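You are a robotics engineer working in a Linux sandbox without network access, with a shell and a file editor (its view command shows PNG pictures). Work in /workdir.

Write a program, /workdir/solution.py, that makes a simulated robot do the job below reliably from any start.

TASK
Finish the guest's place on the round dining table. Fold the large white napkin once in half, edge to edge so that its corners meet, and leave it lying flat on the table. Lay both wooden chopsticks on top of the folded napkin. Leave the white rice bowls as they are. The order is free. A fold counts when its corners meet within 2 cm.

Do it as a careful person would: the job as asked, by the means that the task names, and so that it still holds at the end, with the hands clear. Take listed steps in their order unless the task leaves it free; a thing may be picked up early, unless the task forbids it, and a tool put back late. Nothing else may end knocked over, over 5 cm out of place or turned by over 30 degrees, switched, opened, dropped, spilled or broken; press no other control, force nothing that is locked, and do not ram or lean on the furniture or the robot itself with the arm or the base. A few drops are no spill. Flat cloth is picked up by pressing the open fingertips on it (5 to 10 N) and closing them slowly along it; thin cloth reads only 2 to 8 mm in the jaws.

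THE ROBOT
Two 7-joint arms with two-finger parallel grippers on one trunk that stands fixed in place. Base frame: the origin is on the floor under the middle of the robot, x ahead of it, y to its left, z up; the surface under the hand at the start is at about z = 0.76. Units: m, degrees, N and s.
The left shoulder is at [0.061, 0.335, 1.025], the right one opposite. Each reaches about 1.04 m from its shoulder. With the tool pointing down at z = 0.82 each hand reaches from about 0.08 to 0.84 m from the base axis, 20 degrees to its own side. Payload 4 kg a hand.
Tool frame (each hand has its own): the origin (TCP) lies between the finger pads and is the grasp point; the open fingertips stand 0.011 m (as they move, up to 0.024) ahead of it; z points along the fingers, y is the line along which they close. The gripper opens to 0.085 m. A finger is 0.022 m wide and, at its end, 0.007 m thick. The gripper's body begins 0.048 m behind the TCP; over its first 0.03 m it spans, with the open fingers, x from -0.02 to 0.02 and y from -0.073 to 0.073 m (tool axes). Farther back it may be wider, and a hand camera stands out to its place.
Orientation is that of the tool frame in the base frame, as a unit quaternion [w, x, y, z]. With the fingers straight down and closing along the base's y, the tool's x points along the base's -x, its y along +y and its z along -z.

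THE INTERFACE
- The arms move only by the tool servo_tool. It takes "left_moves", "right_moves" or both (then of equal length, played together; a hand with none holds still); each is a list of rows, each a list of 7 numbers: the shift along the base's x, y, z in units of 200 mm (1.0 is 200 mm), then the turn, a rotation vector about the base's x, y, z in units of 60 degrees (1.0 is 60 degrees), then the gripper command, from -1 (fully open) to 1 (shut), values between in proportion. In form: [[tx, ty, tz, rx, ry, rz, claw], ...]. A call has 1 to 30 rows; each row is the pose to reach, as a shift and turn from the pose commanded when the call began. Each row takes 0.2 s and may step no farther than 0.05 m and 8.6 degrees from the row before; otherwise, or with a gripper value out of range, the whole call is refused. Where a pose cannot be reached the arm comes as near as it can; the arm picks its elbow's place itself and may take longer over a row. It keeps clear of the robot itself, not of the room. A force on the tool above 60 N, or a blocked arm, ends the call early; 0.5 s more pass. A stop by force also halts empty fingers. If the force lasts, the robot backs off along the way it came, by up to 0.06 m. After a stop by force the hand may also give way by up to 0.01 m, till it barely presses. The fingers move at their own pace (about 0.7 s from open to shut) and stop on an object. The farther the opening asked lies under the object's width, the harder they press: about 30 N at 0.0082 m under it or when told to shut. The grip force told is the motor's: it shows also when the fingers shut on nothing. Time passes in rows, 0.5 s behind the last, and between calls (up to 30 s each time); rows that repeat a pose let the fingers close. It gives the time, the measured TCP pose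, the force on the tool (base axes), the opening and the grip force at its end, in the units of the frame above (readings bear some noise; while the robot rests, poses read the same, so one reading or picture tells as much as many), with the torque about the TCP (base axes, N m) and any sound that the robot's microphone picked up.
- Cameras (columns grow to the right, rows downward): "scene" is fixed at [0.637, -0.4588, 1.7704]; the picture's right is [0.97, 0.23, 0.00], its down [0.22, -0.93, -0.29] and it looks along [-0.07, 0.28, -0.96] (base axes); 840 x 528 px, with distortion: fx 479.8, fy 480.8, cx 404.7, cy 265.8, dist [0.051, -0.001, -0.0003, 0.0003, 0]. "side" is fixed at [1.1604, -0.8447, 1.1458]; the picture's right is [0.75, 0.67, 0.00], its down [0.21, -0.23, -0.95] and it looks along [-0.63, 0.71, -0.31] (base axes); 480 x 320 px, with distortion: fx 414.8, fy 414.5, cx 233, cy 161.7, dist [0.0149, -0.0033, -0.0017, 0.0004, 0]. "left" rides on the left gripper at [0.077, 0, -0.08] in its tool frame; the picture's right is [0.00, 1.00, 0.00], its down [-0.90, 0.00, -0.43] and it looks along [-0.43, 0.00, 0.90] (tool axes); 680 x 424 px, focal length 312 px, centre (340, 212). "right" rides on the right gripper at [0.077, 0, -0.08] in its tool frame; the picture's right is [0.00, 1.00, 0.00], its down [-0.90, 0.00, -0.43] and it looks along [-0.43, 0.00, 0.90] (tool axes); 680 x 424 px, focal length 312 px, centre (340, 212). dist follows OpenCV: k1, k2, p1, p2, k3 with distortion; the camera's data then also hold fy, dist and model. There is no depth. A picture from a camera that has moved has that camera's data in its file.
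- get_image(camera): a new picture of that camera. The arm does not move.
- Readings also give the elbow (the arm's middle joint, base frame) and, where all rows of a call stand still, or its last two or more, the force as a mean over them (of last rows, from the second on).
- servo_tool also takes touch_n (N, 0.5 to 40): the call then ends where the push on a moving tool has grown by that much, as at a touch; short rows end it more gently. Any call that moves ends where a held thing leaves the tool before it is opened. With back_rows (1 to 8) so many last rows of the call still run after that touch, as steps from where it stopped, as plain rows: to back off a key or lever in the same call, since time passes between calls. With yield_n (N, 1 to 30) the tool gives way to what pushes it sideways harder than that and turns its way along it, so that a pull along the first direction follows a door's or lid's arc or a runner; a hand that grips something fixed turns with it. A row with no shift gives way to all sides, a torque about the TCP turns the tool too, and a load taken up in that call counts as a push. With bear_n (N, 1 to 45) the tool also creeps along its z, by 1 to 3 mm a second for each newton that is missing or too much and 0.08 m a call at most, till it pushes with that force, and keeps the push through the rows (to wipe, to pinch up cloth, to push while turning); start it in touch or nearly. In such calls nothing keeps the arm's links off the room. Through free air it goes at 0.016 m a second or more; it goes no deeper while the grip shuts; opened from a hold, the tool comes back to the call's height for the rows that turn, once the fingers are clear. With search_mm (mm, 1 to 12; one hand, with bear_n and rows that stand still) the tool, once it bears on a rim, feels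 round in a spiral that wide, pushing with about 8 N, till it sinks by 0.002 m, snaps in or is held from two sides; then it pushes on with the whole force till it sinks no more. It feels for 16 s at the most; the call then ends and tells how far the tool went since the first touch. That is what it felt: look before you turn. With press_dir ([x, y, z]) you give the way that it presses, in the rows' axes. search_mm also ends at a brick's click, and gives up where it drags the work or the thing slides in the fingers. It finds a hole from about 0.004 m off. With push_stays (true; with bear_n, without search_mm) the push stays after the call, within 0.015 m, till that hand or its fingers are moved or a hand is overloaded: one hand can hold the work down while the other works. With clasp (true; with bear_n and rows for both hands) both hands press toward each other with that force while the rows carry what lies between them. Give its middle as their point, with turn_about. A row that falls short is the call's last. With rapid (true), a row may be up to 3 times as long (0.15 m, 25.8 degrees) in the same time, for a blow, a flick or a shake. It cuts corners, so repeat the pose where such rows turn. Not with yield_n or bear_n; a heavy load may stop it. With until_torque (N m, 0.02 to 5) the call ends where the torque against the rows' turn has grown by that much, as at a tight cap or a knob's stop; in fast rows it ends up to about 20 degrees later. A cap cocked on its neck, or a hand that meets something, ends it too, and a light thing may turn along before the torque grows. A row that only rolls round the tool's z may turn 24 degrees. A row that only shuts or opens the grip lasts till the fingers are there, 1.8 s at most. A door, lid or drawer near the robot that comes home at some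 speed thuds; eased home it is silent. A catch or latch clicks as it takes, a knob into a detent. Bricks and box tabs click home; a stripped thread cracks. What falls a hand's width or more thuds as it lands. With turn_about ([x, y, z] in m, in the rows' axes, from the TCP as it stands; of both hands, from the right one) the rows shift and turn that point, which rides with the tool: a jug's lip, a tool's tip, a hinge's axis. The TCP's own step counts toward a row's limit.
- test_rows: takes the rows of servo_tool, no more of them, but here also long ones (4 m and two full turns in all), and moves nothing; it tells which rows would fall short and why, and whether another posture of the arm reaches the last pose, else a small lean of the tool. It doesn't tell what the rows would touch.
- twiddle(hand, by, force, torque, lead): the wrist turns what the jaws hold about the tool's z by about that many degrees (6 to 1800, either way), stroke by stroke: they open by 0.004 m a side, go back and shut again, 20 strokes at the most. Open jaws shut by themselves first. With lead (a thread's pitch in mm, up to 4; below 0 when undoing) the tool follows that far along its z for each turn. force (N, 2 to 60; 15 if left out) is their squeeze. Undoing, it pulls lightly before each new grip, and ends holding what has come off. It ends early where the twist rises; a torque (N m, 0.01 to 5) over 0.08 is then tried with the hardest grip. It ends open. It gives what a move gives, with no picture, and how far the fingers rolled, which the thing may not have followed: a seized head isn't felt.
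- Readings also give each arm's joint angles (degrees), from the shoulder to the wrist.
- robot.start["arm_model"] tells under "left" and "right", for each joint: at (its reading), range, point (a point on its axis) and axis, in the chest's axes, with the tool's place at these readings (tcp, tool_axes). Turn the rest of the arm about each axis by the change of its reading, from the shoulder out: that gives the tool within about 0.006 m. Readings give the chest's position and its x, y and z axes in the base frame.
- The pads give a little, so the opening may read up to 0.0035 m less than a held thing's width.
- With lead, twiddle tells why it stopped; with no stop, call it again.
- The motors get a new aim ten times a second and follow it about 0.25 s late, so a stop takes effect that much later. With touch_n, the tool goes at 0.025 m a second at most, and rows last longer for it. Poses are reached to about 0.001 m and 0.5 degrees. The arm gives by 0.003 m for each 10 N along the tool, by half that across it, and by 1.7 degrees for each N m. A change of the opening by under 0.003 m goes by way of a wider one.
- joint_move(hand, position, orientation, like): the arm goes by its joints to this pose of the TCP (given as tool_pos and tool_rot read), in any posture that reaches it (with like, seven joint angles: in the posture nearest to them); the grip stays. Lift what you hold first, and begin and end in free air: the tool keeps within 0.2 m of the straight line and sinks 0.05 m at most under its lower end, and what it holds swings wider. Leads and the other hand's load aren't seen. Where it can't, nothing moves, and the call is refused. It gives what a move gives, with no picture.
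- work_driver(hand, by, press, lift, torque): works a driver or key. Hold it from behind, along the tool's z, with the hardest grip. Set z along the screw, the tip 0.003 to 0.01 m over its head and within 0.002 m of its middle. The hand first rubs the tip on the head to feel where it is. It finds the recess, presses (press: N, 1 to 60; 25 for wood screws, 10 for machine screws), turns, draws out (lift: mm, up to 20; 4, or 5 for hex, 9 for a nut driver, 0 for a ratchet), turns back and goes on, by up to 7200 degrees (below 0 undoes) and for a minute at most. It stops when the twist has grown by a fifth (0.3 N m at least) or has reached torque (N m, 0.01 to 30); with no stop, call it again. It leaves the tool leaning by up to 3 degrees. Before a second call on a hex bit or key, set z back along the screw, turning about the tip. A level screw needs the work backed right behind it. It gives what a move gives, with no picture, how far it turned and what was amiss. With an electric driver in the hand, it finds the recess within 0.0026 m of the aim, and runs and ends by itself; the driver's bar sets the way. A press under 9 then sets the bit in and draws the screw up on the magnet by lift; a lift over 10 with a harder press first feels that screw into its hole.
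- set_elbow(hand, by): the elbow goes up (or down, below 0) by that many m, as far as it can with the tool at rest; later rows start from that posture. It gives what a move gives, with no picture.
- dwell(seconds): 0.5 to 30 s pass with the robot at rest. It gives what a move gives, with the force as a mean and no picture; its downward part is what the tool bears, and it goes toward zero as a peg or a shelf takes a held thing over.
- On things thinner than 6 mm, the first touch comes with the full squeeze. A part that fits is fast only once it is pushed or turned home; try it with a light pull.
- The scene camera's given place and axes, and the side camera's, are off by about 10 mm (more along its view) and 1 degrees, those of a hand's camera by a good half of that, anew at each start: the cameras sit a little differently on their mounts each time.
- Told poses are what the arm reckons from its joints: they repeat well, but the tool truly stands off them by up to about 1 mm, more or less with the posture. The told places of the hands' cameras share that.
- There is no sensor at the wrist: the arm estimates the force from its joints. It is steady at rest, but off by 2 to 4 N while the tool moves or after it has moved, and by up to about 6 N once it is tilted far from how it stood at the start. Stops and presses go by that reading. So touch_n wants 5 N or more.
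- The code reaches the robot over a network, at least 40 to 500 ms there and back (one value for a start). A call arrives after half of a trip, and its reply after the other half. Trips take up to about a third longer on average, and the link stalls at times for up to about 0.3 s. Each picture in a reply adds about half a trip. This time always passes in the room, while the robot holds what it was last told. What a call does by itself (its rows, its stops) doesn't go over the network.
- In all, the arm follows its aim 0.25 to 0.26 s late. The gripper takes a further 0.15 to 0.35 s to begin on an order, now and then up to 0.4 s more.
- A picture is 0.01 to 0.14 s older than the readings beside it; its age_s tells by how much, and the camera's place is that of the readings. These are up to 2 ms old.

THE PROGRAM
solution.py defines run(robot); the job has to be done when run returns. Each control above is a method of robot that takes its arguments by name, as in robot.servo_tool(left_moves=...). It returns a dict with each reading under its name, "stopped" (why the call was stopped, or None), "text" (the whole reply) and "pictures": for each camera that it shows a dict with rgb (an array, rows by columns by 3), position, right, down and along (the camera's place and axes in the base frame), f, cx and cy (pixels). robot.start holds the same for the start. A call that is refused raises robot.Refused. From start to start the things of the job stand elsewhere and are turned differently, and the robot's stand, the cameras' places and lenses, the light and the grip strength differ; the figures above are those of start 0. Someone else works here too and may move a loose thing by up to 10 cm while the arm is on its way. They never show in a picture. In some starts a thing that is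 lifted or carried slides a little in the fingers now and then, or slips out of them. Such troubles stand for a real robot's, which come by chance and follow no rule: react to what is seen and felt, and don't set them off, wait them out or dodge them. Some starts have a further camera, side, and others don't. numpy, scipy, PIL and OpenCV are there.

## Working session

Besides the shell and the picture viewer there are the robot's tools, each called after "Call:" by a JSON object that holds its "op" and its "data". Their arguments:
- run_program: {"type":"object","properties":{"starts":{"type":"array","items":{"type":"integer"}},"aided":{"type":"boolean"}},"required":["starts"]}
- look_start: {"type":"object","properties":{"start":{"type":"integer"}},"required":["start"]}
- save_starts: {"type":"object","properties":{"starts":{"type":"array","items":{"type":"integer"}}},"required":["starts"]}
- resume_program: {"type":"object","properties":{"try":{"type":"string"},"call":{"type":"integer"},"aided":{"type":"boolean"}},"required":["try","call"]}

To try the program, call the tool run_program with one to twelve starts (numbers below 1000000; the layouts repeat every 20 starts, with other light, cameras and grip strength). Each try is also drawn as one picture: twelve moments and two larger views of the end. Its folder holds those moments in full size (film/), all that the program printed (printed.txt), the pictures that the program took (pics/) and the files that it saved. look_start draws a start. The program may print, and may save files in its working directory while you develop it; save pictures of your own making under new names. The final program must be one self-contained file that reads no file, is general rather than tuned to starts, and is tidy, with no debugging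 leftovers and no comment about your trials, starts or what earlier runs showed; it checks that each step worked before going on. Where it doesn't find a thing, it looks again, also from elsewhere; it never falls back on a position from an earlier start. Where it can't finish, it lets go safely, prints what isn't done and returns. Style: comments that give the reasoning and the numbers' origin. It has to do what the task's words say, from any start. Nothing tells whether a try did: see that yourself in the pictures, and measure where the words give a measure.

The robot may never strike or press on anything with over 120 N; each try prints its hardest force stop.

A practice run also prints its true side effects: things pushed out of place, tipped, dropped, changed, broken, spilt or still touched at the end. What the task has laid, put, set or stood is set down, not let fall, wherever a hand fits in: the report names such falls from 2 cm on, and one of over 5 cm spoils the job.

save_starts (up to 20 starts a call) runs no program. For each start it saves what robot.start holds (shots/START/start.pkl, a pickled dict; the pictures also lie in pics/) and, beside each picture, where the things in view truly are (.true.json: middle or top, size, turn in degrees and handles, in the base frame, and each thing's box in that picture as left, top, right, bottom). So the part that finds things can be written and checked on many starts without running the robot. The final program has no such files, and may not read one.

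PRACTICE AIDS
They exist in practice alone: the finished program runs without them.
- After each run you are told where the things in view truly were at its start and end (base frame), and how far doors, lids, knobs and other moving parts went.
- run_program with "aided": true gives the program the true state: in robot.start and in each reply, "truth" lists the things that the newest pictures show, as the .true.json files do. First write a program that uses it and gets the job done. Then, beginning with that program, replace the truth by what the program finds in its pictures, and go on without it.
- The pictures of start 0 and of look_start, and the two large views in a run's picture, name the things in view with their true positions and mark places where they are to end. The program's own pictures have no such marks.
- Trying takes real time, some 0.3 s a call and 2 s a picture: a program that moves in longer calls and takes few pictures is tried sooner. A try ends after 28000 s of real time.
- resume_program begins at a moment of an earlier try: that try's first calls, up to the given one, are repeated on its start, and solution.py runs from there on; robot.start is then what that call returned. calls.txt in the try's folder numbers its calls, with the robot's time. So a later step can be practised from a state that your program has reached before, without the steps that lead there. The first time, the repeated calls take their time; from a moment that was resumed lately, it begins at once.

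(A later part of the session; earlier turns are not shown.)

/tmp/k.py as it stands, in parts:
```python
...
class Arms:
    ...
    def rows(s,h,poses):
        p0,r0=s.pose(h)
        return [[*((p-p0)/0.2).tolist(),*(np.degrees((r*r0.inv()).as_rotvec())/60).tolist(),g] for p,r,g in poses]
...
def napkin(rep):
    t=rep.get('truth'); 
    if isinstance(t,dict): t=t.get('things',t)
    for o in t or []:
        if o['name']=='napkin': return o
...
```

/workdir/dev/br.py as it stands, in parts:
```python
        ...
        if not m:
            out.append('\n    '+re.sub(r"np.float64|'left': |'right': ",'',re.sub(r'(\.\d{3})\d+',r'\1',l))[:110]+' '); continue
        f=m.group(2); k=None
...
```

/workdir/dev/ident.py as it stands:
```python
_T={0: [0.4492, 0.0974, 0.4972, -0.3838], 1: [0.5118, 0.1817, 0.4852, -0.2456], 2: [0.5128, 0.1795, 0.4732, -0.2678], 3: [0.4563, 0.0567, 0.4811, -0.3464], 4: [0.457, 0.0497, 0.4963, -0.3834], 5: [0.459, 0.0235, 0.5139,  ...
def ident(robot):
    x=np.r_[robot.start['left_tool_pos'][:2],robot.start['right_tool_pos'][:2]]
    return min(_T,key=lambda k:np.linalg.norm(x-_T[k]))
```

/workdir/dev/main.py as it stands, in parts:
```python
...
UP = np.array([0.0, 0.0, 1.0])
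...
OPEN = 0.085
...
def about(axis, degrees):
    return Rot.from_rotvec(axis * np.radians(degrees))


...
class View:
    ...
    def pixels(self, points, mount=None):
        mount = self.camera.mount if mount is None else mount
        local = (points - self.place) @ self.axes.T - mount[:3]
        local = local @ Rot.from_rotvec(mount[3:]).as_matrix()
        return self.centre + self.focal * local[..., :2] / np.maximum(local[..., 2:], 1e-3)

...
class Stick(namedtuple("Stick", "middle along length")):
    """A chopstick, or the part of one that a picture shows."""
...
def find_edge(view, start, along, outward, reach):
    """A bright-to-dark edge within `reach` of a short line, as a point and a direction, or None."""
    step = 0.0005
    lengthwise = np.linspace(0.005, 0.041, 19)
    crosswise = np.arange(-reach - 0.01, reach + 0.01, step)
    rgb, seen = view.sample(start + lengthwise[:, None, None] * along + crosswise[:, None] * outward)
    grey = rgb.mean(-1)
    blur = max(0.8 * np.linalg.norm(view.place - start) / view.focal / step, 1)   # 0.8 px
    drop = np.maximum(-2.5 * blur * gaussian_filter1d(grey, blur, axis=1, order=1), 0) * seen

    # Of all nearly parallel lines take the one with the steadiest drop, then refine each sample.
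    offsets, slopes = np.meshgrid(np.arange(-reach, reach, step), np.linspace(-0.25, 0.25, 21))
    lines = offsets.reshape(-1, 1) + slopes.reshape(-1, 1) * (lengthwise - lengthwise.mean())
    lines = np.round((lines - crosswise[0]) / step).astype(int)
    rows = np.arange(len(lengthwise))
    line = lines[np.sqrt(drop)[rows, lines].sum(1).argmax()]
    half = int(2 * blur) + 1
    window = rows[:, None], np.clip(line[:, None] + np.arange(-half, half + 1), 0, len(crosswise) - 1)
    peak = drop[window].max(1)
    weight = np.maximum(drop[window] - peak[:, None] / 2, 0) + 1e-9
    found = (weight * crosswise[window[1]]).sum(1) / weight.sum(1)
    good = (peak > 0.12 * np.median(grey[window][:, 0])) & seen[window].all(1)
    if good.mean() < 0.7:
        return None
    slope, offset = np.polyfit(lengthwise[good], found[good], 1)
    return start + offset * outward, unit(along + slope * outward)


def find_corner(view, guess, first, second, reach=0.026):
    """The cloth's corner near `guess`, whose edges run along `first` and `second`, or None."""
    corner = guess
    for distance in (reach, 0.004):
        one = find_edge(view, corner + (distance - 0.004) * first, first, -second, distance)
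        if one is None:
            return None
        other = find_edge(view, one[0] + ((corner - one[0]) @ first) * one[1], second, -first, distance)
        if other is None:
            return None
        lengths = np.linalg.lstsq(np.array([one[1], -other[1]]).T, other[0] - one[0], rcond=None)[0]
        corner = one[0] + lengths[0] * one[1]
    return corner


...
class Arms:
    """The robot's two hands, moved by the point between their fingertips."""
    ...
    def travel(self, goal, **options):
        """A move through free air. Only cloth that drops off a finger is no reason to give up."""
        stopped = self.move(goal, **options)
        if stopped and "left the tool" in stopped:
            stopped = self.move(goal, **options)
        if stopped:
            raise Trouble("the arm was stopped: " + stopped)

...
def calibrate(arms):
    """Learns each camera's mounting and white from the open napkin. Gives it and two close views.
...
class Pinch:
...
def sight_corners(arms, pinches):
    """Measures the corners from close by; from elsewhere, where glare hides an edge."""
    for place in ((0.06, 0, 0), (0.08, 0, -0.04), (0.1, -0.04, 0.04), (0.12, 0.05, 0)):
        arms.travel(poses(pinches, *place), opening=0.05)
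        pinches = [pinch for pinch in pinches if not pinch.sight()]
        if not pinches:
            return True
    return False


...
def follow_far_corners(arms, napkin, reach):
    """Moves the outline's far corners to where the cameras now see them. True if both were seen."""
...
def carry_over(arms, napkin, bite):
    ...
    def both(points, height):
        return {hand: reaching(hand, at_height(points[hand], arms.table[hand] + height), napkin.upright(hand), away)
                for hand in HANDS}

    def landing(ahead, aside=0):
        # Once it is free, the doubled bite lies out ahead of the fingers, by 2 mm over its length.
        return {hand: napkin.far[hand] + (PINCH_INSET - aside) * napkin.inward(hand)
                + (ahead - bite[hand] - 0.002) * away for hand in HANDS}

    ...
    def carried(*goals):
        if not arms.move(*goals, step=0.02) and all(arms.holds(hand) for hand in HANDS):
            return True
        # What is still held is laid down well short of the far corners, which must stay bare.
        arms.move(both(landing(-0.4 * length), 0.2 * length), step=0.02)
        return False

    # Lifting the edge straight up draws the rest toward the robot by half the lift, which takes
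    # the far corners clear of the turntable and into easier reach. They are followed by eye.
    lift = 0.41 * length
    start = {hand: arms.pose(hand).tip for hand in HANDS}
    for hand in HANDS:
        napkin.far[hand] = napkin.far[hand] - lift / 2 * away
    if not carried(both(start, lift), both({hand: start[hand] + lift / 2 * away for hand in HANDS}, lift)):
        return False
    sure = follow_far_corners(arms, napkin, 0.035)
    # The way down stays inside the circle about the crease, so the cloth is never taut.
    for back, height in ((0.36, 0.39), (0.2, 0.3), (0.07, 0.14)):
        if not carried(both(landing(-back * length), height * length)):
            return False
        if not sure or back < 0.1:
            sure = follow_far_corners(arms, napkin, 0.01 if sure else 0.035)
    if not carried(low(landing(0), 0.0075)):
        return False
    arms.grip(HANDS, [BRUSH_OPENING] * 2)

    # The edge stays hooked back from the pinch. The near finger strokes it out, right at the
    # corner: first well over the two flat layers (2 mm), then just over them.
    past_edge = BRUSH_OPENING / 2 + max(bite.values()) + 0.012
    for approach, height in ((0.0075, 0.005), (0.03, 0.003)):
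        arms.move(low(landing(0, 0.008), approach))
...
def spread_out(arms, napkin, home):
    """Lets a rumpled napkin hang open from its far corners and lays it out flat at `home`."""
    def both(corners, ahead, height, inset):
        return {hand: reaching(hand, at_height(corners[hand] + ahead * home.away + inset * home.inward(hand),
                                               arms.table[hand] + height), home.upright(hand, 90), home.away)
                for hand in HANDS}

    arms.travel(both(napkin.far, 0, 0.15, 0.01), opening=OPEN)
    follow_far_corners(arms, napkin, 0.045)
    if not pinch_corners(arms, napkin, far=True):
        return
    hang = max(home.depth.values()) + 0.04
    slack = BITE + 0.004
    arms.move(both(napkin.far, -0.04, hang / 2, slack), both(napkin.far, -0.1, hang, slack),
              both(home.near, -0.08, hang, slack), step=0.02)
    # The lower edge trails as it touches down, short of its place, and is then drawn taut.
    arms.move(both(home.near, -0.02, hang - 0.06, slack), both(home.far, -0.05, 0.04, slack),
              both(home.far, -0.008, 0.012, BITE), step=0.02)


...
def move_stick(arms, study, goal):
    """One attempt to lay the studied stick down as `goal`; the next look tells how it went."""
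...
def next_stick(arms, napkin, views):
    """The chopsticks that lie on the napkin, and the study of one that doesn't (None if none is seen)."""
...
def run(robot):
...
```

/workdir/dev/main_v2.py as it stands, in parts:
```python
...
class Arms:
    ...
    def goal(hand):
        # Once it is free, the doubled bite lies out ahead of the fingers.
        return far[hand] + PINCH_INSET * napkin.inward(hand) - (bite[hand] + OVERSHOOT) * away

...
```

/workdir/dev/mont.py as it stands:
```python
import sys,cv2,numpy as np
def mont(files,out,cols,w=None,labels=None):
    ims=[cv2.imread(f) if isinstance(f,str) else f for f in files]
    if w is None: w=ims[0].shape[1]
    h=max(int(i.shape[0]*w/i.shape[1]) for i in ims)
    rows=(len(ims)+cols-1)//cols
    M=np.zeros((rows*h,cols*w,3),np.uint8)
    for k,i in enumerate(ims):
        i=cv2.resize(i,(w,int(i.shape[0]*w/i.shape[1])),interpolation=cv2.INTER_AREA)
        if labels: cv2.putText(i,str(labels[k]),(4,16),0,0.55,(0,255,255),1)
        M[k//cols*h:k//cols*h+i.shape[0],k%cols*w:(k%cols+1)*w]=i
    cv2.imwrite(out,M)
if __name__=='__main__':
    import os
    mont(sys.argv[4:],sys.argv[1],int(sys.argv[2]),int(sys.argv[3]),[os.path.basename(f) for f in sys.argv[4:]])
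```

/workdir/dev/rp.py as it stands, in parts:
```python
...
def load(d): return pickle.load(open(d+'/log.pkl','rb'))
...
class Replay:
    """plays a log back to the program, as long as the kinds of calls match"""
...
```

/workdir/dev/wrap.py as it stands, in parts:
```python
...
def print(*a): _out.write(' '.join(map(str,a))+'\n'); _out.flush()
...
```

View /workdir/dev/m1.png

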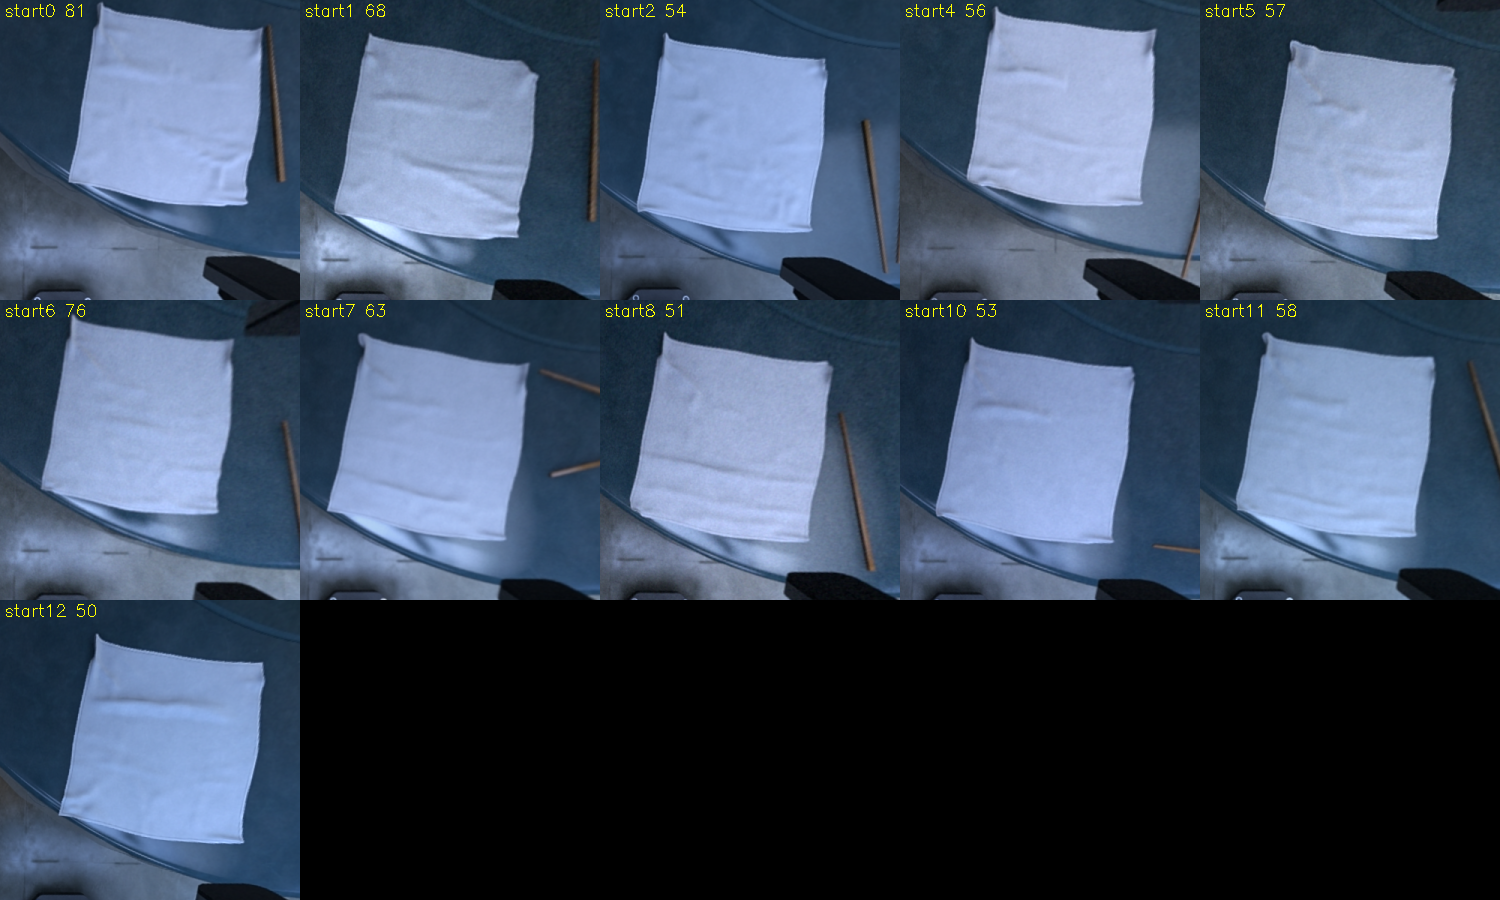

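```bash
cd /workdir/dev; cat > dbg.py <<'E'
import sys,rp,cv2,numpy as np,builtins
import main as M
from mont import mont
def replay(d,stop=10**6):
    """runs main against the log, recording each find_corner called from a Pinch"""
    R=rp.Replay(d,stop); rec=[]; fc=M.find_corner; pr=builtins.print
    def spy(view,guess,first,second,reach=0.026):
        c=fc(view,guess,first,second,reach)
        rec.append((R.i,sys._getframe(1).f_code.co_name,view,guess,first,second,reach,c)); return c
    M.find_corner=spy; builtins.print=lambda *a:None
    try: M.run(R)
    except R.End: pass
    finally: M.find_corner=fc; builtins.print=pr
    return rec
def draw(e):
    i,fn,view,guess,first,second,reach,c=e
    im=cv2.convertScaleAbs(np.ascontiguousarray(view.rgb[...,::-1]),alpha=235/np.percentile(view.rgb,99.5)); im[view.free<.5,2]=120
    for p,col in ((guess,(0,0,255)),(c,(0,255,0))):
        if p is not None: cv2.circle(im,tuple(view.pixels(p).astype(int)),4,col,1)
    cv2.line(im,tuple(view.pixels(guess+.027*first).astype(int)),tuple(view.pixels(guess+.063*first).astype(int)),(0,255,255),1)
    return im[60:380,120:560]
if __name__=='__main__':
    ims=[];lab=[]
    for a in sys.argv[1:]:
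        d,lo,hi=a.split(':')
        for e in replay('../runs/'+d,int(hi)):
            if e[1]=='sight' and e[0]>=int(lo) and e[-1] is None: ims.append(draw(e)); lab.append(f'{d[4:]} {e[0]}')
    mont(ims[:16],'m1.png',4,380,lab[:16])
E
python3 dbg.py 015_start5:60:68 015_start3:34:46 015_start8:54:62 015_start7:40:50
```

```text
(no output)
```

View /workdir/dev/m1.png

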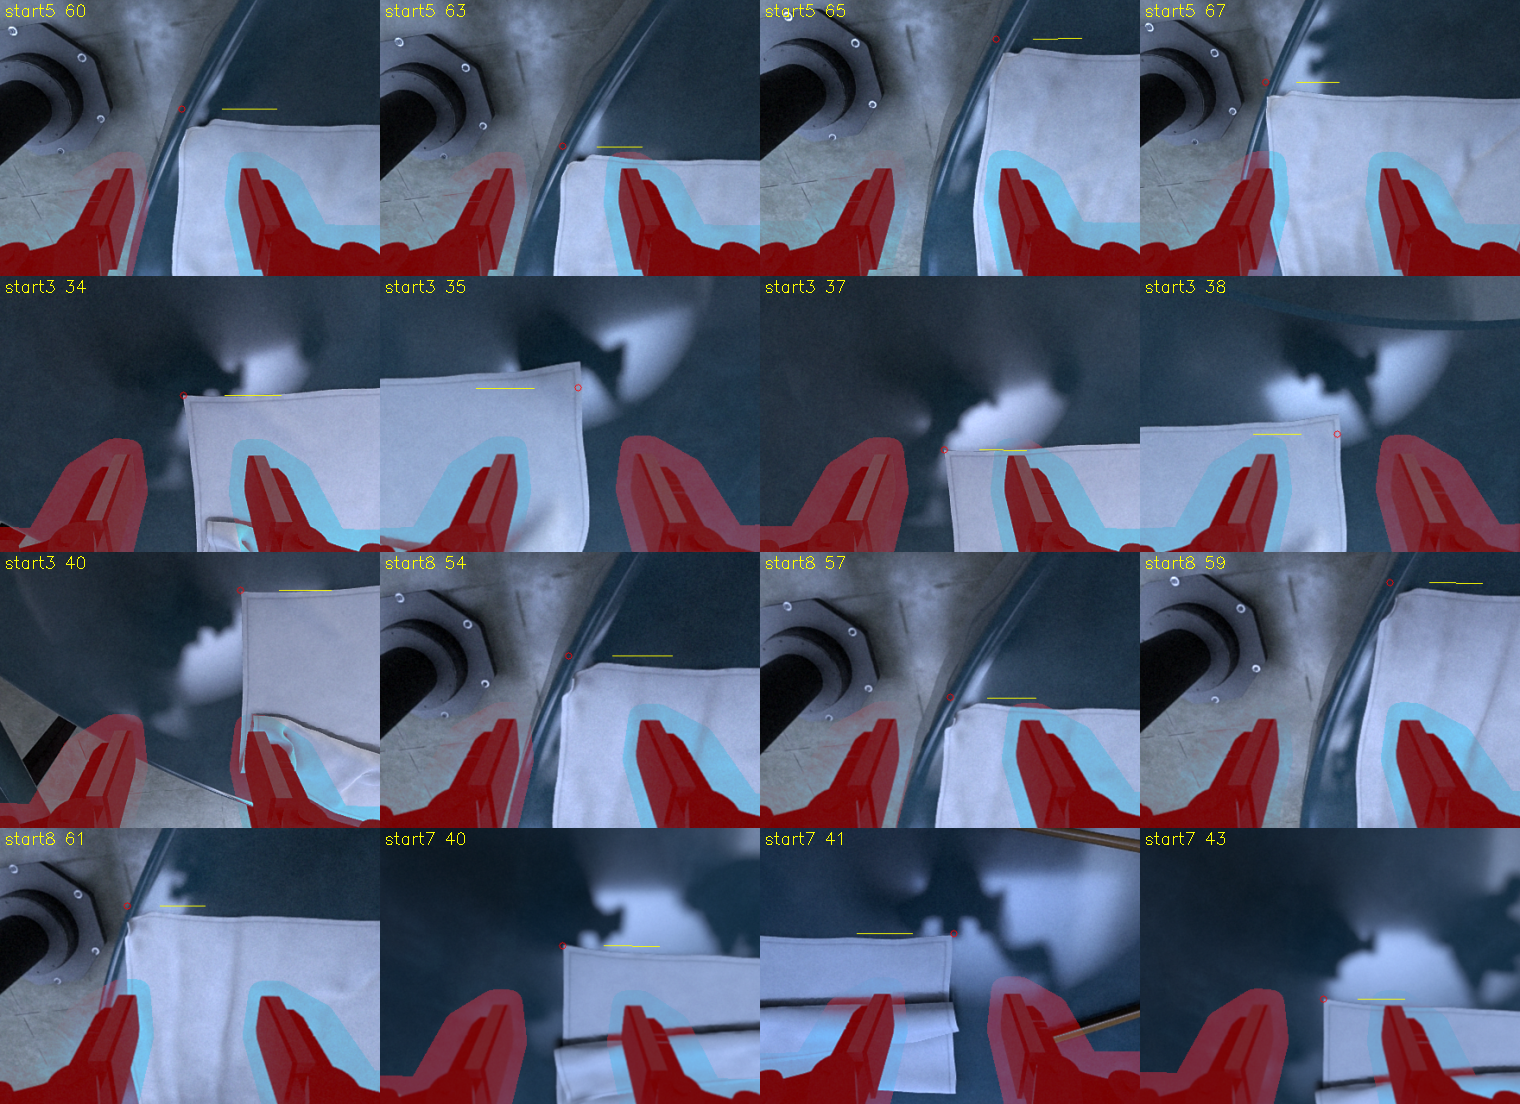

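```bash
cd /workdir/dev; cat > dbg2.py <<'E'
import dbg,main as M,numpy as np,inspect
np.set_printoptions(suppress=True,precision=4,linewidth=200)
src=inspect.getsource(M.find_edge).replace("    if good.mean() < 0.7:","    print('   reach',reach,''.join('x' if g else '.' for g in good),np.round(found*1000).astype(int))\n    if good.mean() < 0.7:")
for d,lo,hi in (('015_start5',60,67),('015_start8',54,54)):
    rec=[e for e in dbg.replay('../runs/'+d,hi) if e[1]=='sight' and e[0]>=lo and e[-1] is None]
    fe=M.find_edge; exec(src,M.__dict__)
    for e in rec[:2]: print(d,e[0]); M.find_corner(*e[2:7])
    M.find_edge=fe
E
python3 dbg2.py
```

```text
015_start5 60
   reach 0.026 xxxxxxxxxxxxxxxxxxx [ -7  -7  -8  -8  -8  -8  -9  -9  -9  -9 -10 -10 -10 -11 -11 -11 -11 -11 -11]
   reach 0.026 .xxxxxxxxxxxxxxxxxx [-5 -4 -3 -2 -2 -1  0  0  1  2  2  3  3  3  3  3  4  6  7]
   reach 0.004 .....xxxxxxxxxxxxxx [ 0 -1 -1 -2 -4 -3 -2 -2 -3 -3 -3 -3 -3 -4 -4 -4 -4 -5 -5]
   reach 0.004 xxxxxxx............ [1 1 2 3 4 4 5 2 2 3 3 3 3 3 3 4 3 3 3]
015_start5 63
   reach 0.026 xxxxxx............. [-7 -8 -8 -8 -8 -8 -8 -8 -8 -8 -8 -8 -9 -9 -9 -9 -9 -9 -9]
015_start8 54
   reach 0.026 xxxxxxxxxxxxxxxxxxx [-4 -5 -5 -5 -5 -6 -6 -6 -6 -7 -6 -7 -7 -7 -7 -7 -7 -7 -8]
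   reach 0.026 xx.xxxxxxxxxxxxxxxx [-3 -3 -2 -1 -1  0  0  1  2  2  4  5  5  5  5  5  5  5  6]
   reach 0.004 ...xxxxxxxxxxxxxxxx [ 0 -1 -1 -3 -2 -2 -1 -1 -2 -2 -2 -2 -2 -3 -3 -3 -4 -4 -4]
   reach 0.004 x.xxxxxxx.......... [1 2 3 3 3 3 3 3 4 2 4 4 4 4 4 4 4 4 4]
```

```bash
cd /workdir/dev; cat > dbg3.py <<'E'
import dbg,main as M,numpy as np,glob,pickle,collections
from multiprocessing import Pool
def fc2(view, guess, first, second, reach=0.026):
    corner = guess
    for distance, skip in ((reach, reach - 0.004), (0.008, 0)):
        one = M.find_edge(view, corner + skip * first, first, -second, distance)
        if one is None: return None
        other = M.find_edge(view, one[0] + ((corner - one[0]) @ first) * one[1], second, -first, distance)
        if other is None: return None
        lengths = np.linalg.lstsq(np.array([one[1], -other[1]]).T, other[0] - one[0], rcond=None)[0]
        corner = one[0] + lengths[0] * one[1]
    return corner
def job(d):
    out=[]
    for e in dbg.replay(d):
        c=fc2(*e[2:7]); out.append((e[1],e[-1] is None,c is None,np.linalg.norm(c-e[-1]) if c is not None and e[-1] is not None else np.nan,d[8:],e[0]))
    return out
if __name__=='__main__':
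    R=sum(Pool(6).map(job,sorted(glob.glob('../runs/015_*'))),[])
    for fn in sorted({r[0] for r in R}):
        r=[x for x in R if x[0]==fn]; dd=np.array([x[3] for x in r])*1000
        print(fn,len(r),collections.Counter((x[1],x[2]) for x in r),np.nanpercentile(dd,[50,90,99,100]).round(2),[(x[4][4:],x[5],round(x[3]*1000)) for x in r if x[3]>0.003][:8])
E
nproc; time python3 dbg3.py
```

```text
2
<genexpr> 264 Counter({(False, False): 232, (True, True): 18, (True, False): 14}) [ 0.    5.19 10.63 15.62] [('start0', 5, 6), ('start0', 5, 4), ('start0', 5, 4), ('start0', 5, 3), ('start1', 5, 4), ('start1', 5, 7), ('start1', 5, 6), ('start1', 69, 4)]
fit_mount 384 Counter({(False, False): 273, (True, True): 105, (True, False): 4, (False, True): 2}) [ 5.48 11.51 18.48 23.13] [('start0', 14, 6), ('start0', 14, 8), ('start0', 14, 4), ('start0', 14, 7), ('start0', 14, 7), ('start0', 14, 5), ('start0', 14, 6), ('start0', 14, 5)]
follow_far_corners 104 Counter({(False, False): 54, (True, True): 42, (True, False): 8}) [0.   0.87 2.76 2.85] []
sight 209 Counter({(True, True): 104, (False, False): 88, (True, False): 17}) [0.   0.05 0.68 1.11] []
real	0m13.038s
user	0m20.543s
sys	0m3.047s
```

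```bash
cd /workdir/dev; for d in ../runs/012_*; do echo -n "$d: "; grep '^far' $d/out.txt | sed "s/array(\[ *//g; s/, *0.761 *\])//g; s/'left': //; s/'right': /| /; s/far//" | tr '\n' ' '; echo; done; python3 - <<'E'
import dbg,glob
from mont import mont
ims=[];lab=[]
for d in sorted(glob.glob('../runs/015_*')):
    rec=dbg.replay(d); log=dbg.rp.load(d)[1]
    pat=''
    for e in rec:
        if e[1]=='follow_far_corners':
            car='carry_over' in log[e[0]-1][3]
            pat+=('.' if e[-1] is not None else 'N') if car else ('s' if e[-1] is not None else 'S')
            if car and e[-1] is None and len(ims)<12: ims.append(dbg.draw(e)); lab.append(f'{d[12:]} {e[0]}')
    print(d,pat)
mont(ims,'m1.png',4,380,lab)
E
```

```text
../runs/012_start104:  {0.8007, 0.0891, | 0.7496, -0.1798}  {0.7998, 0.0891, | 0.7501, -0.1798} 
../runs/012_start109:  {0.7464, 0.0993, | 0.7027, -0.1683}  {0.7459, 0.1   , | 0.7028, -0.1688} 
../runs/012_start113:  {0.7436, 0.1457, | 0.7018, -0.1231}  {0.7445, 0.1459, | 0.7022, -0.1228} 
../runs/012_start114:  {0.7517, 0.1372, | 0.6989, -0.1318}  {None, | 0.6982, -0.1319} 
../runs/012_start115:  {0.7925, 0.1476, | 0.7485, -0.1206}  {None, | 0.7493, -0.1207} 
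../runs/012_start116:  {0.7462, 0.1448, | 0.6986, -0.1261}  {0.7452, 0.1441, | 0.6988, -0.1264} 
../runs/012_start117:  {0.7525, 0.09  , | 0.698 , -0.1803}  {0.751 , 0.0894, | 0.6985, -0.1808} 
../runs/012_start118:  {0.7491, 0.1389, | 0.6981, -0.131 }  {0.7491, 0.1374, | 0.6983, -0.1307} 
../runs/012_start119:  {0.7441, 0.1443, | 0.7005, -0.1232}  {0.7441, 0.1439, | 0.7002, -0.1225} 
../runs/012_start120:  {0.7935, 0.094 , | 0.749 , -0.1743}  {0.7938, 0.0944, | 0.7482, -0.1741} 
../runs/012_start121:  {0.7478, 0.1405, | 0.7007, -0.1292}  {None, | 0.7   , -0.1291} 
../runs/012_start122:  {0.7456, 0.1438, | 0.7022, -0.1228}  {0.7449, 0.1442, | None} 
../runs/015_start0 SS..N.
../runs/015_start1 SSsSsS.N.N.N.N
../runs/015_start10 sS...N
../runs/015_start11 ..SS.N...N
../runs/015_start12 ..ss..N.
../runs/015_start2 ..sS..NN
../runs/015_start3 sS
../runs/015_start4 ss..NN
../runs/015_start5 ..SS
../runs/015_start6 ....sS...N
../runs/015_start7 ....SSNNNNNNNN
../runs/015_start8 ..SS..NNSSSSSSSS
```

View /workdir/dev/m1.png

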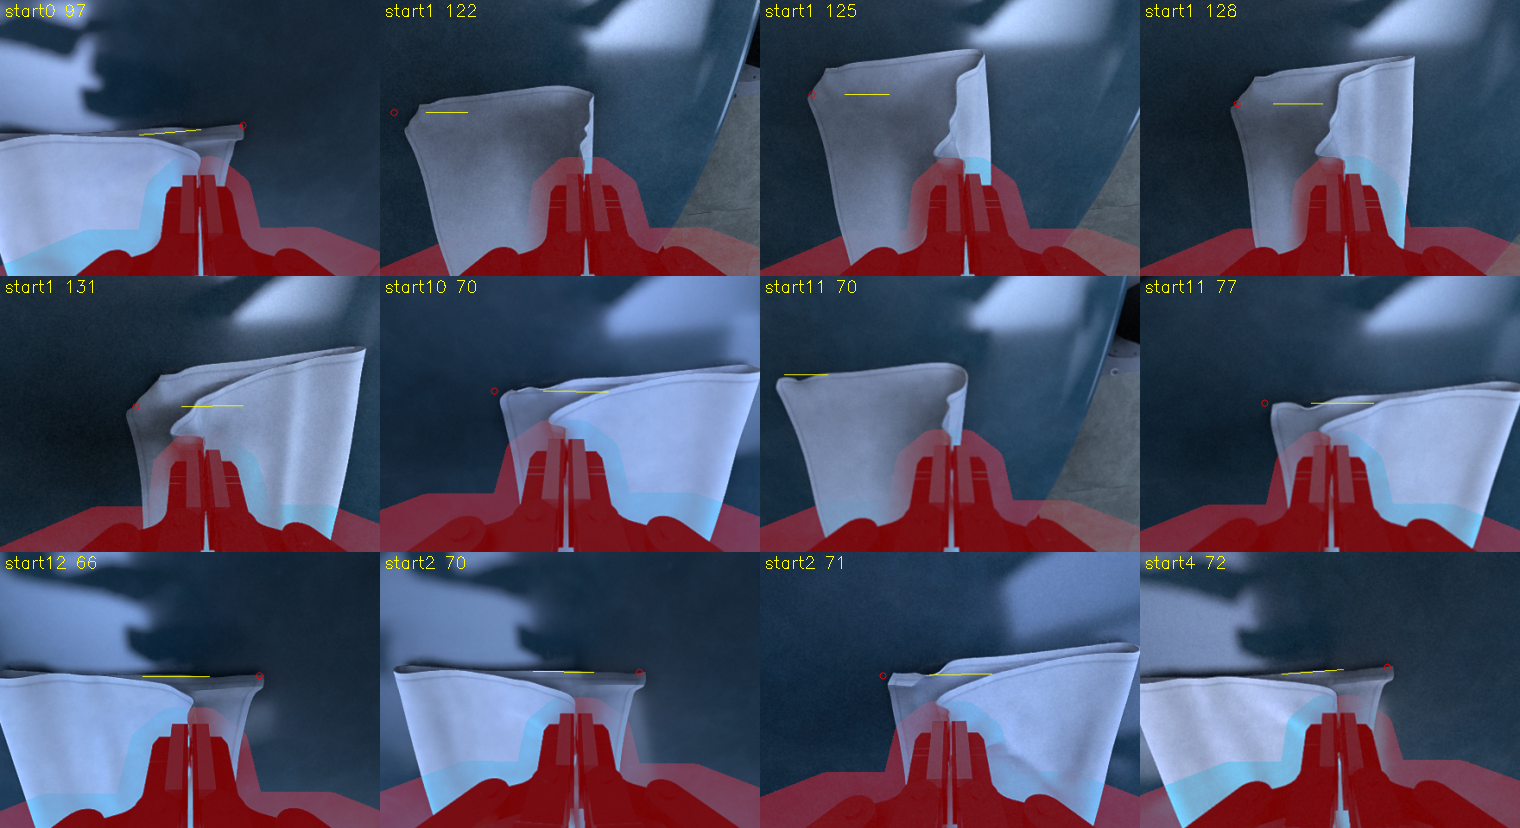

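```bash
cd /workdir/dev; python3 - <<'E'
s=open('main.py').read()
s=s.replace('''    for distance in (reach, 0.004):
        one = find_edge(view, corner + (distance - 0.004) * first, first, -second, distance)
''','''    # The wide search starts far enough along the edge to be on it; the narrow one, at the corner.
    for distance, skip in ((reach, reach - 0.004), (0.008, 0)):
        one = find_edge(view, corner + skip * first, first, -second, distance)
''')
s=s.replace("((0.06, 0, 0), (0.08, 0, -0.04), (0.1, -0.04, 0.04), (0.12, 0.05, 0))","((0.06, 0, 0), (0.12, 0.05, 0), (0.12, -0.09, 0), (0.09, 0, 0.04), (0.17, -0.12, 0.03))")
s=s.replace('''    sure = follow_far_corners(arms, napkin, 0.035)
    # The way down stays inside the circle about the crease, so the cloth is never taut.
    for back, height in ((0.36, 0.39), (0.2, 0.3), (0.07, 0.14)):
        if not carried(both(landing(-back * length), height * length)):
            return False
        if not sure or back < 0.1:
            sure = follow_far_corners(arms, napkin, 0.01 if sure else 0.035)
''','''    # The way down stays inside the circle about the crease, so the cloth is never taut.
    seen = False
    for back, height in ((0.36, 0.39), (0.2, 0.3), (0.07, 0.14)):
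        seen = seen or follow_far_corners(arms, napkin, 0.035)
        if not carried(both(landing(-back * length), height * length)):
            return False
''')
s=s.replace("arms.travel(both(napkin.far, 0, 0.15, 0.01), opening=OPEN)","arms.travel(both(napkin.far, 0, 0.18, -0.08), opening=OPEN)")
open('main.py','w').write(s)
E
cat > x4.py <<'E'
# provoked chopstick troubles
VAR={0:('drop',0,0.3),1:('drop',0,0.55),2:('drop',1,0.6),3:('drop',0,0.8),4:('drop',1,0.85),5:('slide',0,0.06),6:('skew',0,25),7:('skew',1,-12),
8:('stray',0.02,-0.1,0),10:('stray',-0.03,-0.2,80),11:('moved',0,0.04),12:('slide',1,-0.05)}
def _setup(R):
    global lay_stick,fold_napkin,study_stick
    V=VAR[ident(R)]; print('note',V); n=[-1]; _lay=lay_stick; _fold=fold_napkin; _study=study_stick; arm=[False]
    def lay(arms,study,offset,goal):
        n[0]+=1
        if V[0]!='stray' and n[0]==V[1]:
            if V[0]=='slide': offset+=V[2]
            if V[0]=='skew': goal=goal._replace(along=about(UP,V[2]).apply(goal.along))
            arm[0]=V[0]=='drop'
        return _lay(arms,study,offset,goal)
    lay_stick=lay
    def hook(s,name,kw):
        if arm[0]:
            arm[0]=False; rows=kw['right_moves']; k=int(V[2]*len(rows))
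            kw['right_moves']=rows[:k]+[rows[k][:6]+[0.5]]*2
            s._r.servo_tool(**kw); kw['right_moves']=[[0]*6+[1]]*2; drop[0]=True
        return kw
    drop=[False]; R.hook=hook
    _play=Arms.play
    def play(self,paths,**o):
        r=_play(self,{h:p[:28] if arm[0] else p for h,p in paths.items()},**o); return r
    Arms.play=play
    if V[0]=='moved':
        k=[0]
        def study(arms,stick,napkin):
            r=_study(arms,stick,napkin); k[0]+=1
            return r._replace(stick=r.stick._replace(middle=r.stick.middle+[0,V[2],0])) if k[0]==1 else r
        study_stick=study
    if V[0]=='stray':
        def fold(arms,home,views):
            _,st=next_stick(arms,home,views)
            move_stick(arms,st,Stick(home.middle+V[1]*home.away+V[2]*home.left,about(UP,V[3]).apply(-home.away),.25))
            return _fold(arms,*calibrate(arms))
        fold_napkin=fold
E
cat main.py wrap.py ident.py x4.py > ../solution.py
```

```text
(no output)
```

Call:
{"op": "run_program", "data": {"starts": [0,1,2,3,4,5,6,7,8,10,11,12], "aided": true}}

```text
start 0: the program ran to its end; ended at 165 s after 90 calls; force stops 0; side effects: none; picture: runs/016_start0/film.png
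truly, at the start (base frame, m): napkin middle [0.695, -0.024, 0.76], its own corners [[0.858, 0.09, 0.761], [0.581, 0.131, 0.763], [0.536, -0.138, 0.761], [0.815, -0.18, 0.761]], 96% lying open; dining table top [0.72, -0.1, 0.76], turned 180.0 degrees; chopstick middle [0.538, -0.482, 0.763], turned 104.0 degrees; chopstick middle [0.704, -0.211, 0.763], turned 8.0 degrees; rice bowl middle [0.64, -0.56, 0.789], turned 180.0 degrees
truly, at the end (base frame, m): napkin middle [0.706, -0.027, 0.762], its own corners [[0.794, 0.097, 0.761], [0.797, 0.102, 0.761], [0.758, -0.172, 0.767], [0.751, -0.17, 0.761]], 50% lying open; dining table top [0.72, -0.1, 0.76], turned 180.0 degrees; chopstick middle [0.733, -0.032, 0.765], turned 82.0 degrees; chopstick middle [0.696, -0.027, 0.765], turned -98.0 degrees

start 1: the program ran to its end; ended at 196 s after 90 calls; force stops 0; side effects: none; picture: runs/016_start1/film.png
truly, at the start (base frame, m): napkin middle [0.645, 0.026, 0.76], its own corners [[0.808, 0.14, 0.761], [0.531, 0.181, 0.763], [0.486, -0.088, 0.761], [0.765, -0.13, 0.761]], 96% lying open; dining table top [0.67, -0.05, 0.76], turned 180.0 degrees; chopstick middle [0.654, -0.211, 0.763], turned -2.0 degrees; chopstick middle [0.603, -0.285, 0.763], turned 171.0 degrees; rice bowl middle [0.59, -0.401, 0.789], turned 180.0 degrees
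truly, at the end (base frame, m): napkin middle [0.657, 0.021, 0.762], its own corners [[0.747, 0.145, 0.761], [0.751, 0.145, 0.761], [0.703, -0.126, 0.768], [0.701, -0.122, 0.761]], 50% lying open; dining table top [0.67, -0.05, 0.76], turned 180.0 degrees; chopstick middle [0.644, 0.022, 0.765], turned -100.0 degrees; chopstick middle [0.68, 0.013, 0.765], turned 80.0 degrees; rice bowl middle [0.59, -0.401, 0.789], turned 180.0 degrees

start 2: the program ran to its end; ended at 238 s after 139 calls; force stops 0; side effects: chopstick was let fall 3 cm into its place; picture: runs/016_start2/film.png
truly, at the start (base frame, m): napkin middle [0.645, 0.026, 0.76], its own corners [[0.808, 0.14, 0.761], [0.531, 0.181, 0.763], [0.486, -0.088, 0.761], [0.765, -0.13, 0.761]], 96% lying open; dining table top [0.67, -0.05, 0.76], turned 180.0 degrees; chopstick middle [0.574, -0.255, 0.763], turned 176.0 degrees; chopstick middle [0.557, -0.208, 0.763], turned -171.0 degrees; rice bowl middle [0.743, -0.43, 0.789], turned 180.0 degrees
truly, at the end (base frame, m): napkin middle [0.655, 0.021, 0.762], its own corners [[0.746, 0.143, 0.761], [0.748, 0.147, 0.762], [0.703, -0.126, 0.768], [0.701, -0.122, 0.761]], 50% lying open; dining table top [0.67, -0.05, 0.76], turned 180.0 degrees; chopstick middle [0.683, 0.021, 0.77], turned 152.0 degrees; chopstick middle [0.649, 0.023, 0.765], turned 81.0 degrees

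start 3: the program ran to its end; ended at 174 s after 92 calls; force stops 0; side effects: none; picture: runs/016_start3/film.png
truly, at the start (base frame, m): napkin middle [0.645, -0.024, 0.76], its own corners [[0.808, 0.09, 0.761], [0.531, 0.131, 0.763], [0.486, -0.138, 0.761], [0.765, -0.18, 0.761]], 96% lying open; dining table top [0.67, -0.1, 0.76], turned 180.0 degrees; chopstick middle [0.509, -0.355, 0.763], turned 174.0 degrees; chopstick middle [0.587, -0.303, 0.763], turned -178.0 degrees; rice bowl middle [0.59, -0.641, 0.789], turned 180.0 degrees
truly, at the end (base frame, m): napkin middle [0.656, -0.035, 0.762], its own corners [[0.75, 0.088, 0.761], [0.755, 0.084, 0.764], [0.697, -0.183, 0.768], [0.697, -0.179, 0.761]], 50% lying open; dining table top [0.67, -0.1, 0.76], turned 180.0 degrees; chopstick middle [0.679, -0.042, 0.765], turned 78.0 degrees; chopstick middle [0.642, -0.037, 0.765], turned 78.0 degrees

start 4: the program ran to its end; ended at 199 s after 149 calls; force stops 0; side effects: none; picture: runs/016_start4/film.png
truly, at the start (base frame, m): napkin middle [0.695, -0.024, 0.76], its own corners [[0.858, 0.09, 0.761], [0.581, 0.131, 0.763], [0.536, -0.138, 0.761], [0.815, -0.18, 0.761]], 96% lying open; dining table top [0.72, -0.1, 0.76], turned 180.0 degrees; chopstick middle [0.55, -0.254, 0.763], turned 165.0 degrees; chopstick middle [0.665, -0.382, 0.763], turned -7.0 degrees; rice bowl middle [0.606, -0.48, 0.789], turned 180.0 degrees
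truly, at the end (base frame, m): napkin middle [0.708, -0.027, 0.762], its own corners [[0.794, 0.097, 0.761], [0.801, 0.101, 0.761], [0.761, -0.171, 0.77], [0.751, -0.17, 0.761]], 51% lying open; dining table top [0.72, -0.1, 0.76], turned 180.0 degrees; chopstick middle [0.701, -0.026, 0.765], turned 81.0 degrees; chopstick middle [0.747, -0.025, 0.768], turned -67.0 degrees

start 5: the program ran to its end; ended at 170 s after 91 calls; force stops 0; side effects: none; picture: runs/016_start5/film.png
truly, at the start (base frame, m): napkin middle [0.645, -0.024, 0.76], its own corners [[0.808, 0.09, 0.761], [0.531, 0.131, 0.763], [0.486, -0.138, 0.761], [0.765, -0.18, 0.761]], 96% lying open; dining table top [0.67, -0.1, 0.76], turned -180.0 degrees; chopstick middle [0.534, -0.44, 0.763], turned 175.0 degrees; chopstick middle [0.679, -0.285, 0.763], turned 10.0 degrees; rice bowl middle [0.59, -0.539, 0.789], turned -180.0 degrees
truly, at the end (base frame, m): napkin middle [0.654, -0.039, 0.762], its own corners [[0.747, 0.087, 0.761], [0.754, 0.079, 0.761], [0.684, -0.192, 0.768], [0.699, -0.181, 0.761]], 50% lying open; dining table top [0.67, -0.1, 0.76], turned -180.0 degrees; chopstick middle [0.676, -0.049, 0.765], turned 78.0 degrees; chopstick middle [0.643, -0.036, 0.765], turned -102.0 degrees

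start 6: the program ran to its end; ended at 135 s after 72 calls; force stops 0; side effects: none; picture: runs/016_start6/film.png
truly, at the start (base frame, m): napkin middle [0.695, 0.026, 0.76], its own corners [[0.858, 0.14, 0.761], [0.581, 0.181, 0.763], [0.536, -0.088, 0.761], [0.815, -0.13, 0.761]], 96% lying open; dining table top [0.72, -0.05, 0.76], turned 180.0 degrees; chopstick middle [0.573, -0.229, 0.763], turned 9.0 degrees; chopstick middle [0.725, -0.306, 0.763], turned -166.0 degrees; rice bowl middle [0.64, -0.576, 0.789], turned 180.0 degrees
truly, at the end (base frame, m): napkin middle [0.705, 0.022, 0.762], its own corners [[0.794, 0.145, 0.761], [0.796, 0.15, 0.761], [0.752, -0.125, 0.767], [0.749, -0.121, 0.761]], 50% lying open; dining table top [0.72, -0.05, 0.76], turned 180.0 degrees; chopstick middle [0.691, 0.022, 0.765], turned -99.0 degrees; chopstick middle [0.725, -0.306, 0.763], turned -166.0 degrees

start 7: the program ran to its end; ended at 127 s after 76 calls; force stops 0; side effects: none; picture: runs/016_start7/film.png
truly, at the start (base frame, m): napkin middle [0.645, 0.026, 0.76], its own corners [[0.808, 0.14, 0.761], [0.531, 0.181, 0.763], [0.486, -0.088, 0.761], [0.765, -0.13, 0.761]], 96% lying open; dining table top [0.67, -0.05, 0.76], turned -180.0 degrees; chopstick middle [0.727, -0.266, 0.763], turned 72.0 degrees; chopstick middle [0.629, -0.285, 0.763], turned -76.0 degrees; rice bowl middle [0.59, -0.496, 0.789], turned -180.0 degrees
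truly, at the end (base frame, m): napkin middle [0.656, 0.014, 0.762], its own corners [[0.751, 0.137, 0.761], [0.753, 0.136, 0.766], [0.695, -0.134, 0.768], [0.698, -0.13, 0.761]], 49% lying open; dining table top [0.67, -0.05, 0.76], turned -180.0 degrees; chopstick middle [0.68, 0.01, 0.765], turned 66.0 degrees; chopstick middle [0.643, 0.016, 0.765], turned -102.0 degrees

start 8: the program ran to its end; ended at 190 s after 116 calls; force stops 0; side effects: none; picture: runs/016_start8/film.png
truly, at the start (base frame, m): napkin middle [0.645, 0.026, 0.76], its own corners [[0.808, 0.14, 0.761], [0.531, 0.181, 0.763], [0.486, -0.088, 0.761], [0.765, -0.13, 0.761]], 96% lying open; dining table top [0.67, -0.05, 0.76], turned 180.0 degrees; chopstick middle [0.744, -0.425, 0.763], turned 71.0 degrees; chopstick middle [0.573, -0.167, 0.763], turned 11.0 degrees; rice bowl middle [0.59, -0.63, 0.789], turned 180.0 degrees
truly, at the end (base frame, m): napkin middle [0.654, 0.016, 0.762], its own corners [[0.748, 0.14, 0.761], [0.748, 0.14, 0.764], [0.694, -0.132, 0.769], [0.698, -0.128, 0.761]], 49% lying open; dining table top [0.67, -0.05, 0.76], turned 180.0 degrees; chopstick middle [0.676, 0.011, 0.765], turned 79.0 degrees; chopstick middle [0.639, 0.017, 0.765], turned -101.0 degrees

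start 10: the program ran to its end; ended at 187 s after 119 calls; force stops 0; side effects: none; picture: runs/016_start10/film.png
truly, at the start (base frame, m): napkin middle [0.645, 0.026, 0.76], its own corners [[0.808, 0.14, 0.761], [0.531, 0.181, 0.763], [0.486, -0.088, 0.761], [0.765, -0.13, 0.761]], 96% lying open; dining table top [0.67, -0.05, 0.76], turned 180.0 degrees; chopstick middle [0.478, -0.285, 0.763], turned 83.0 degrees; chopstick middle [0.661, -0.298, 0.763], turned 10.0 degrees; rice bowl middle [0.59, -0.587, 0.789], turned 180.0 degrees
truly, at the end (base frame, m): napkin middle [0.654, 0.014, 0.762], its own corners [[0.749, 0.137, 0.761], [0.749, 0.136, 0.766], [0.691, -0.134, 0.768], [0.698, -0.13, 0.761]], 49% lying open; dining table top [0.67, -0.05, 0.76], turned 180.0 degrees; chopstick middle [0.637, 0.0, 0.765], turned -102.0 degrees; chopstick middle [0.674, 0.004, 0.765], turned -102.0 degrees

start 11: the program ran to its end; ended at 158 s after 83 calls; force stops 0; side effects: none; picture: runs/016_start11/film.png
truly, at the start (base frame, m): napkin middle [0.645, 0.026, 0.76], its own corners [[0.808, 0.14, 0.761], [0.531, 0.181, 0.763], [0.486, -0.088, 0.761], [0.765, -0.13, 0.761]], 96% lying open; dining table top [0.67, -0.05, 0.76], turned 180.0 degrees; chopstick middle [0.532, -0.311, 0.763], turned 12.0 degrees; chopstick middle [0.651, -0.216, 0.763], turned 16.0 degrees; rice bowl middle [0.669, -0.43, 0.789], turned 180.0 degrees
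truly, at the end (base frame, m): napkin middle [0.657, 0.015, 0.762], its own corners [[0.75, 0.137, 0.761], [0.753, 0.137, 0.766], [0.696, -0.134, 0.768], [0.698, -0.13, 0.761]], 50% lying open; dining table top [0.67, -0.05, 0.76], turned 180.0 degrees; chopstick middle [0.678, 0.005, 0.765], turned -102.0 degrees; chopstick middle [0.642, 0.013, 0.765], turned -102.0 degrees; rice bowl middle [0.669, -0.43, 0.789], turned 180.0 degrees

start 12: the program ran to its end; ended at 175 s after 92 calls; force stops 0; side effects: none; picture: runs/016_start12/film.png
truly, at the start (base frame, m): napkin middle [0.645, -0.024, 0.76], its own corners [[0.808, 0.09, 0.761], [0.531, 0.131, 0.763], [0.486, -0.138, 0.761], [0.765, -0.18, 0.761]], 96% lying open; dining table top [0.67, -0.1, 0.76], turned -180.0 degrees; chopstick middle [0.612, -0.334, 0.763], turned 0.0 degrees; chopstick middle [0.597, -0.438, 0.763], turned -33.0 degrees; rice bowl middle [0.59, -0.605, 0.789], turned -180.0 degrees
truly, at the end (base frame, m): napkin middle [0.655, -0.027, 0.762], its own corners [[0.745, 0.096, 0.761], [0.747, 0.098, 0.761], [0.701, -0.174, 0.768], [0.7, -0.171, 0.761]], 50% lying open; dining table top [0.67, -0.1, 0.76], turned -180.0 degrees; chopstick middle [0.641, -0.028, 0.765], turned -100.0 degrees; chopstick middle [0.678, -0.034, 0.765], turned -100.0 degrees
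```

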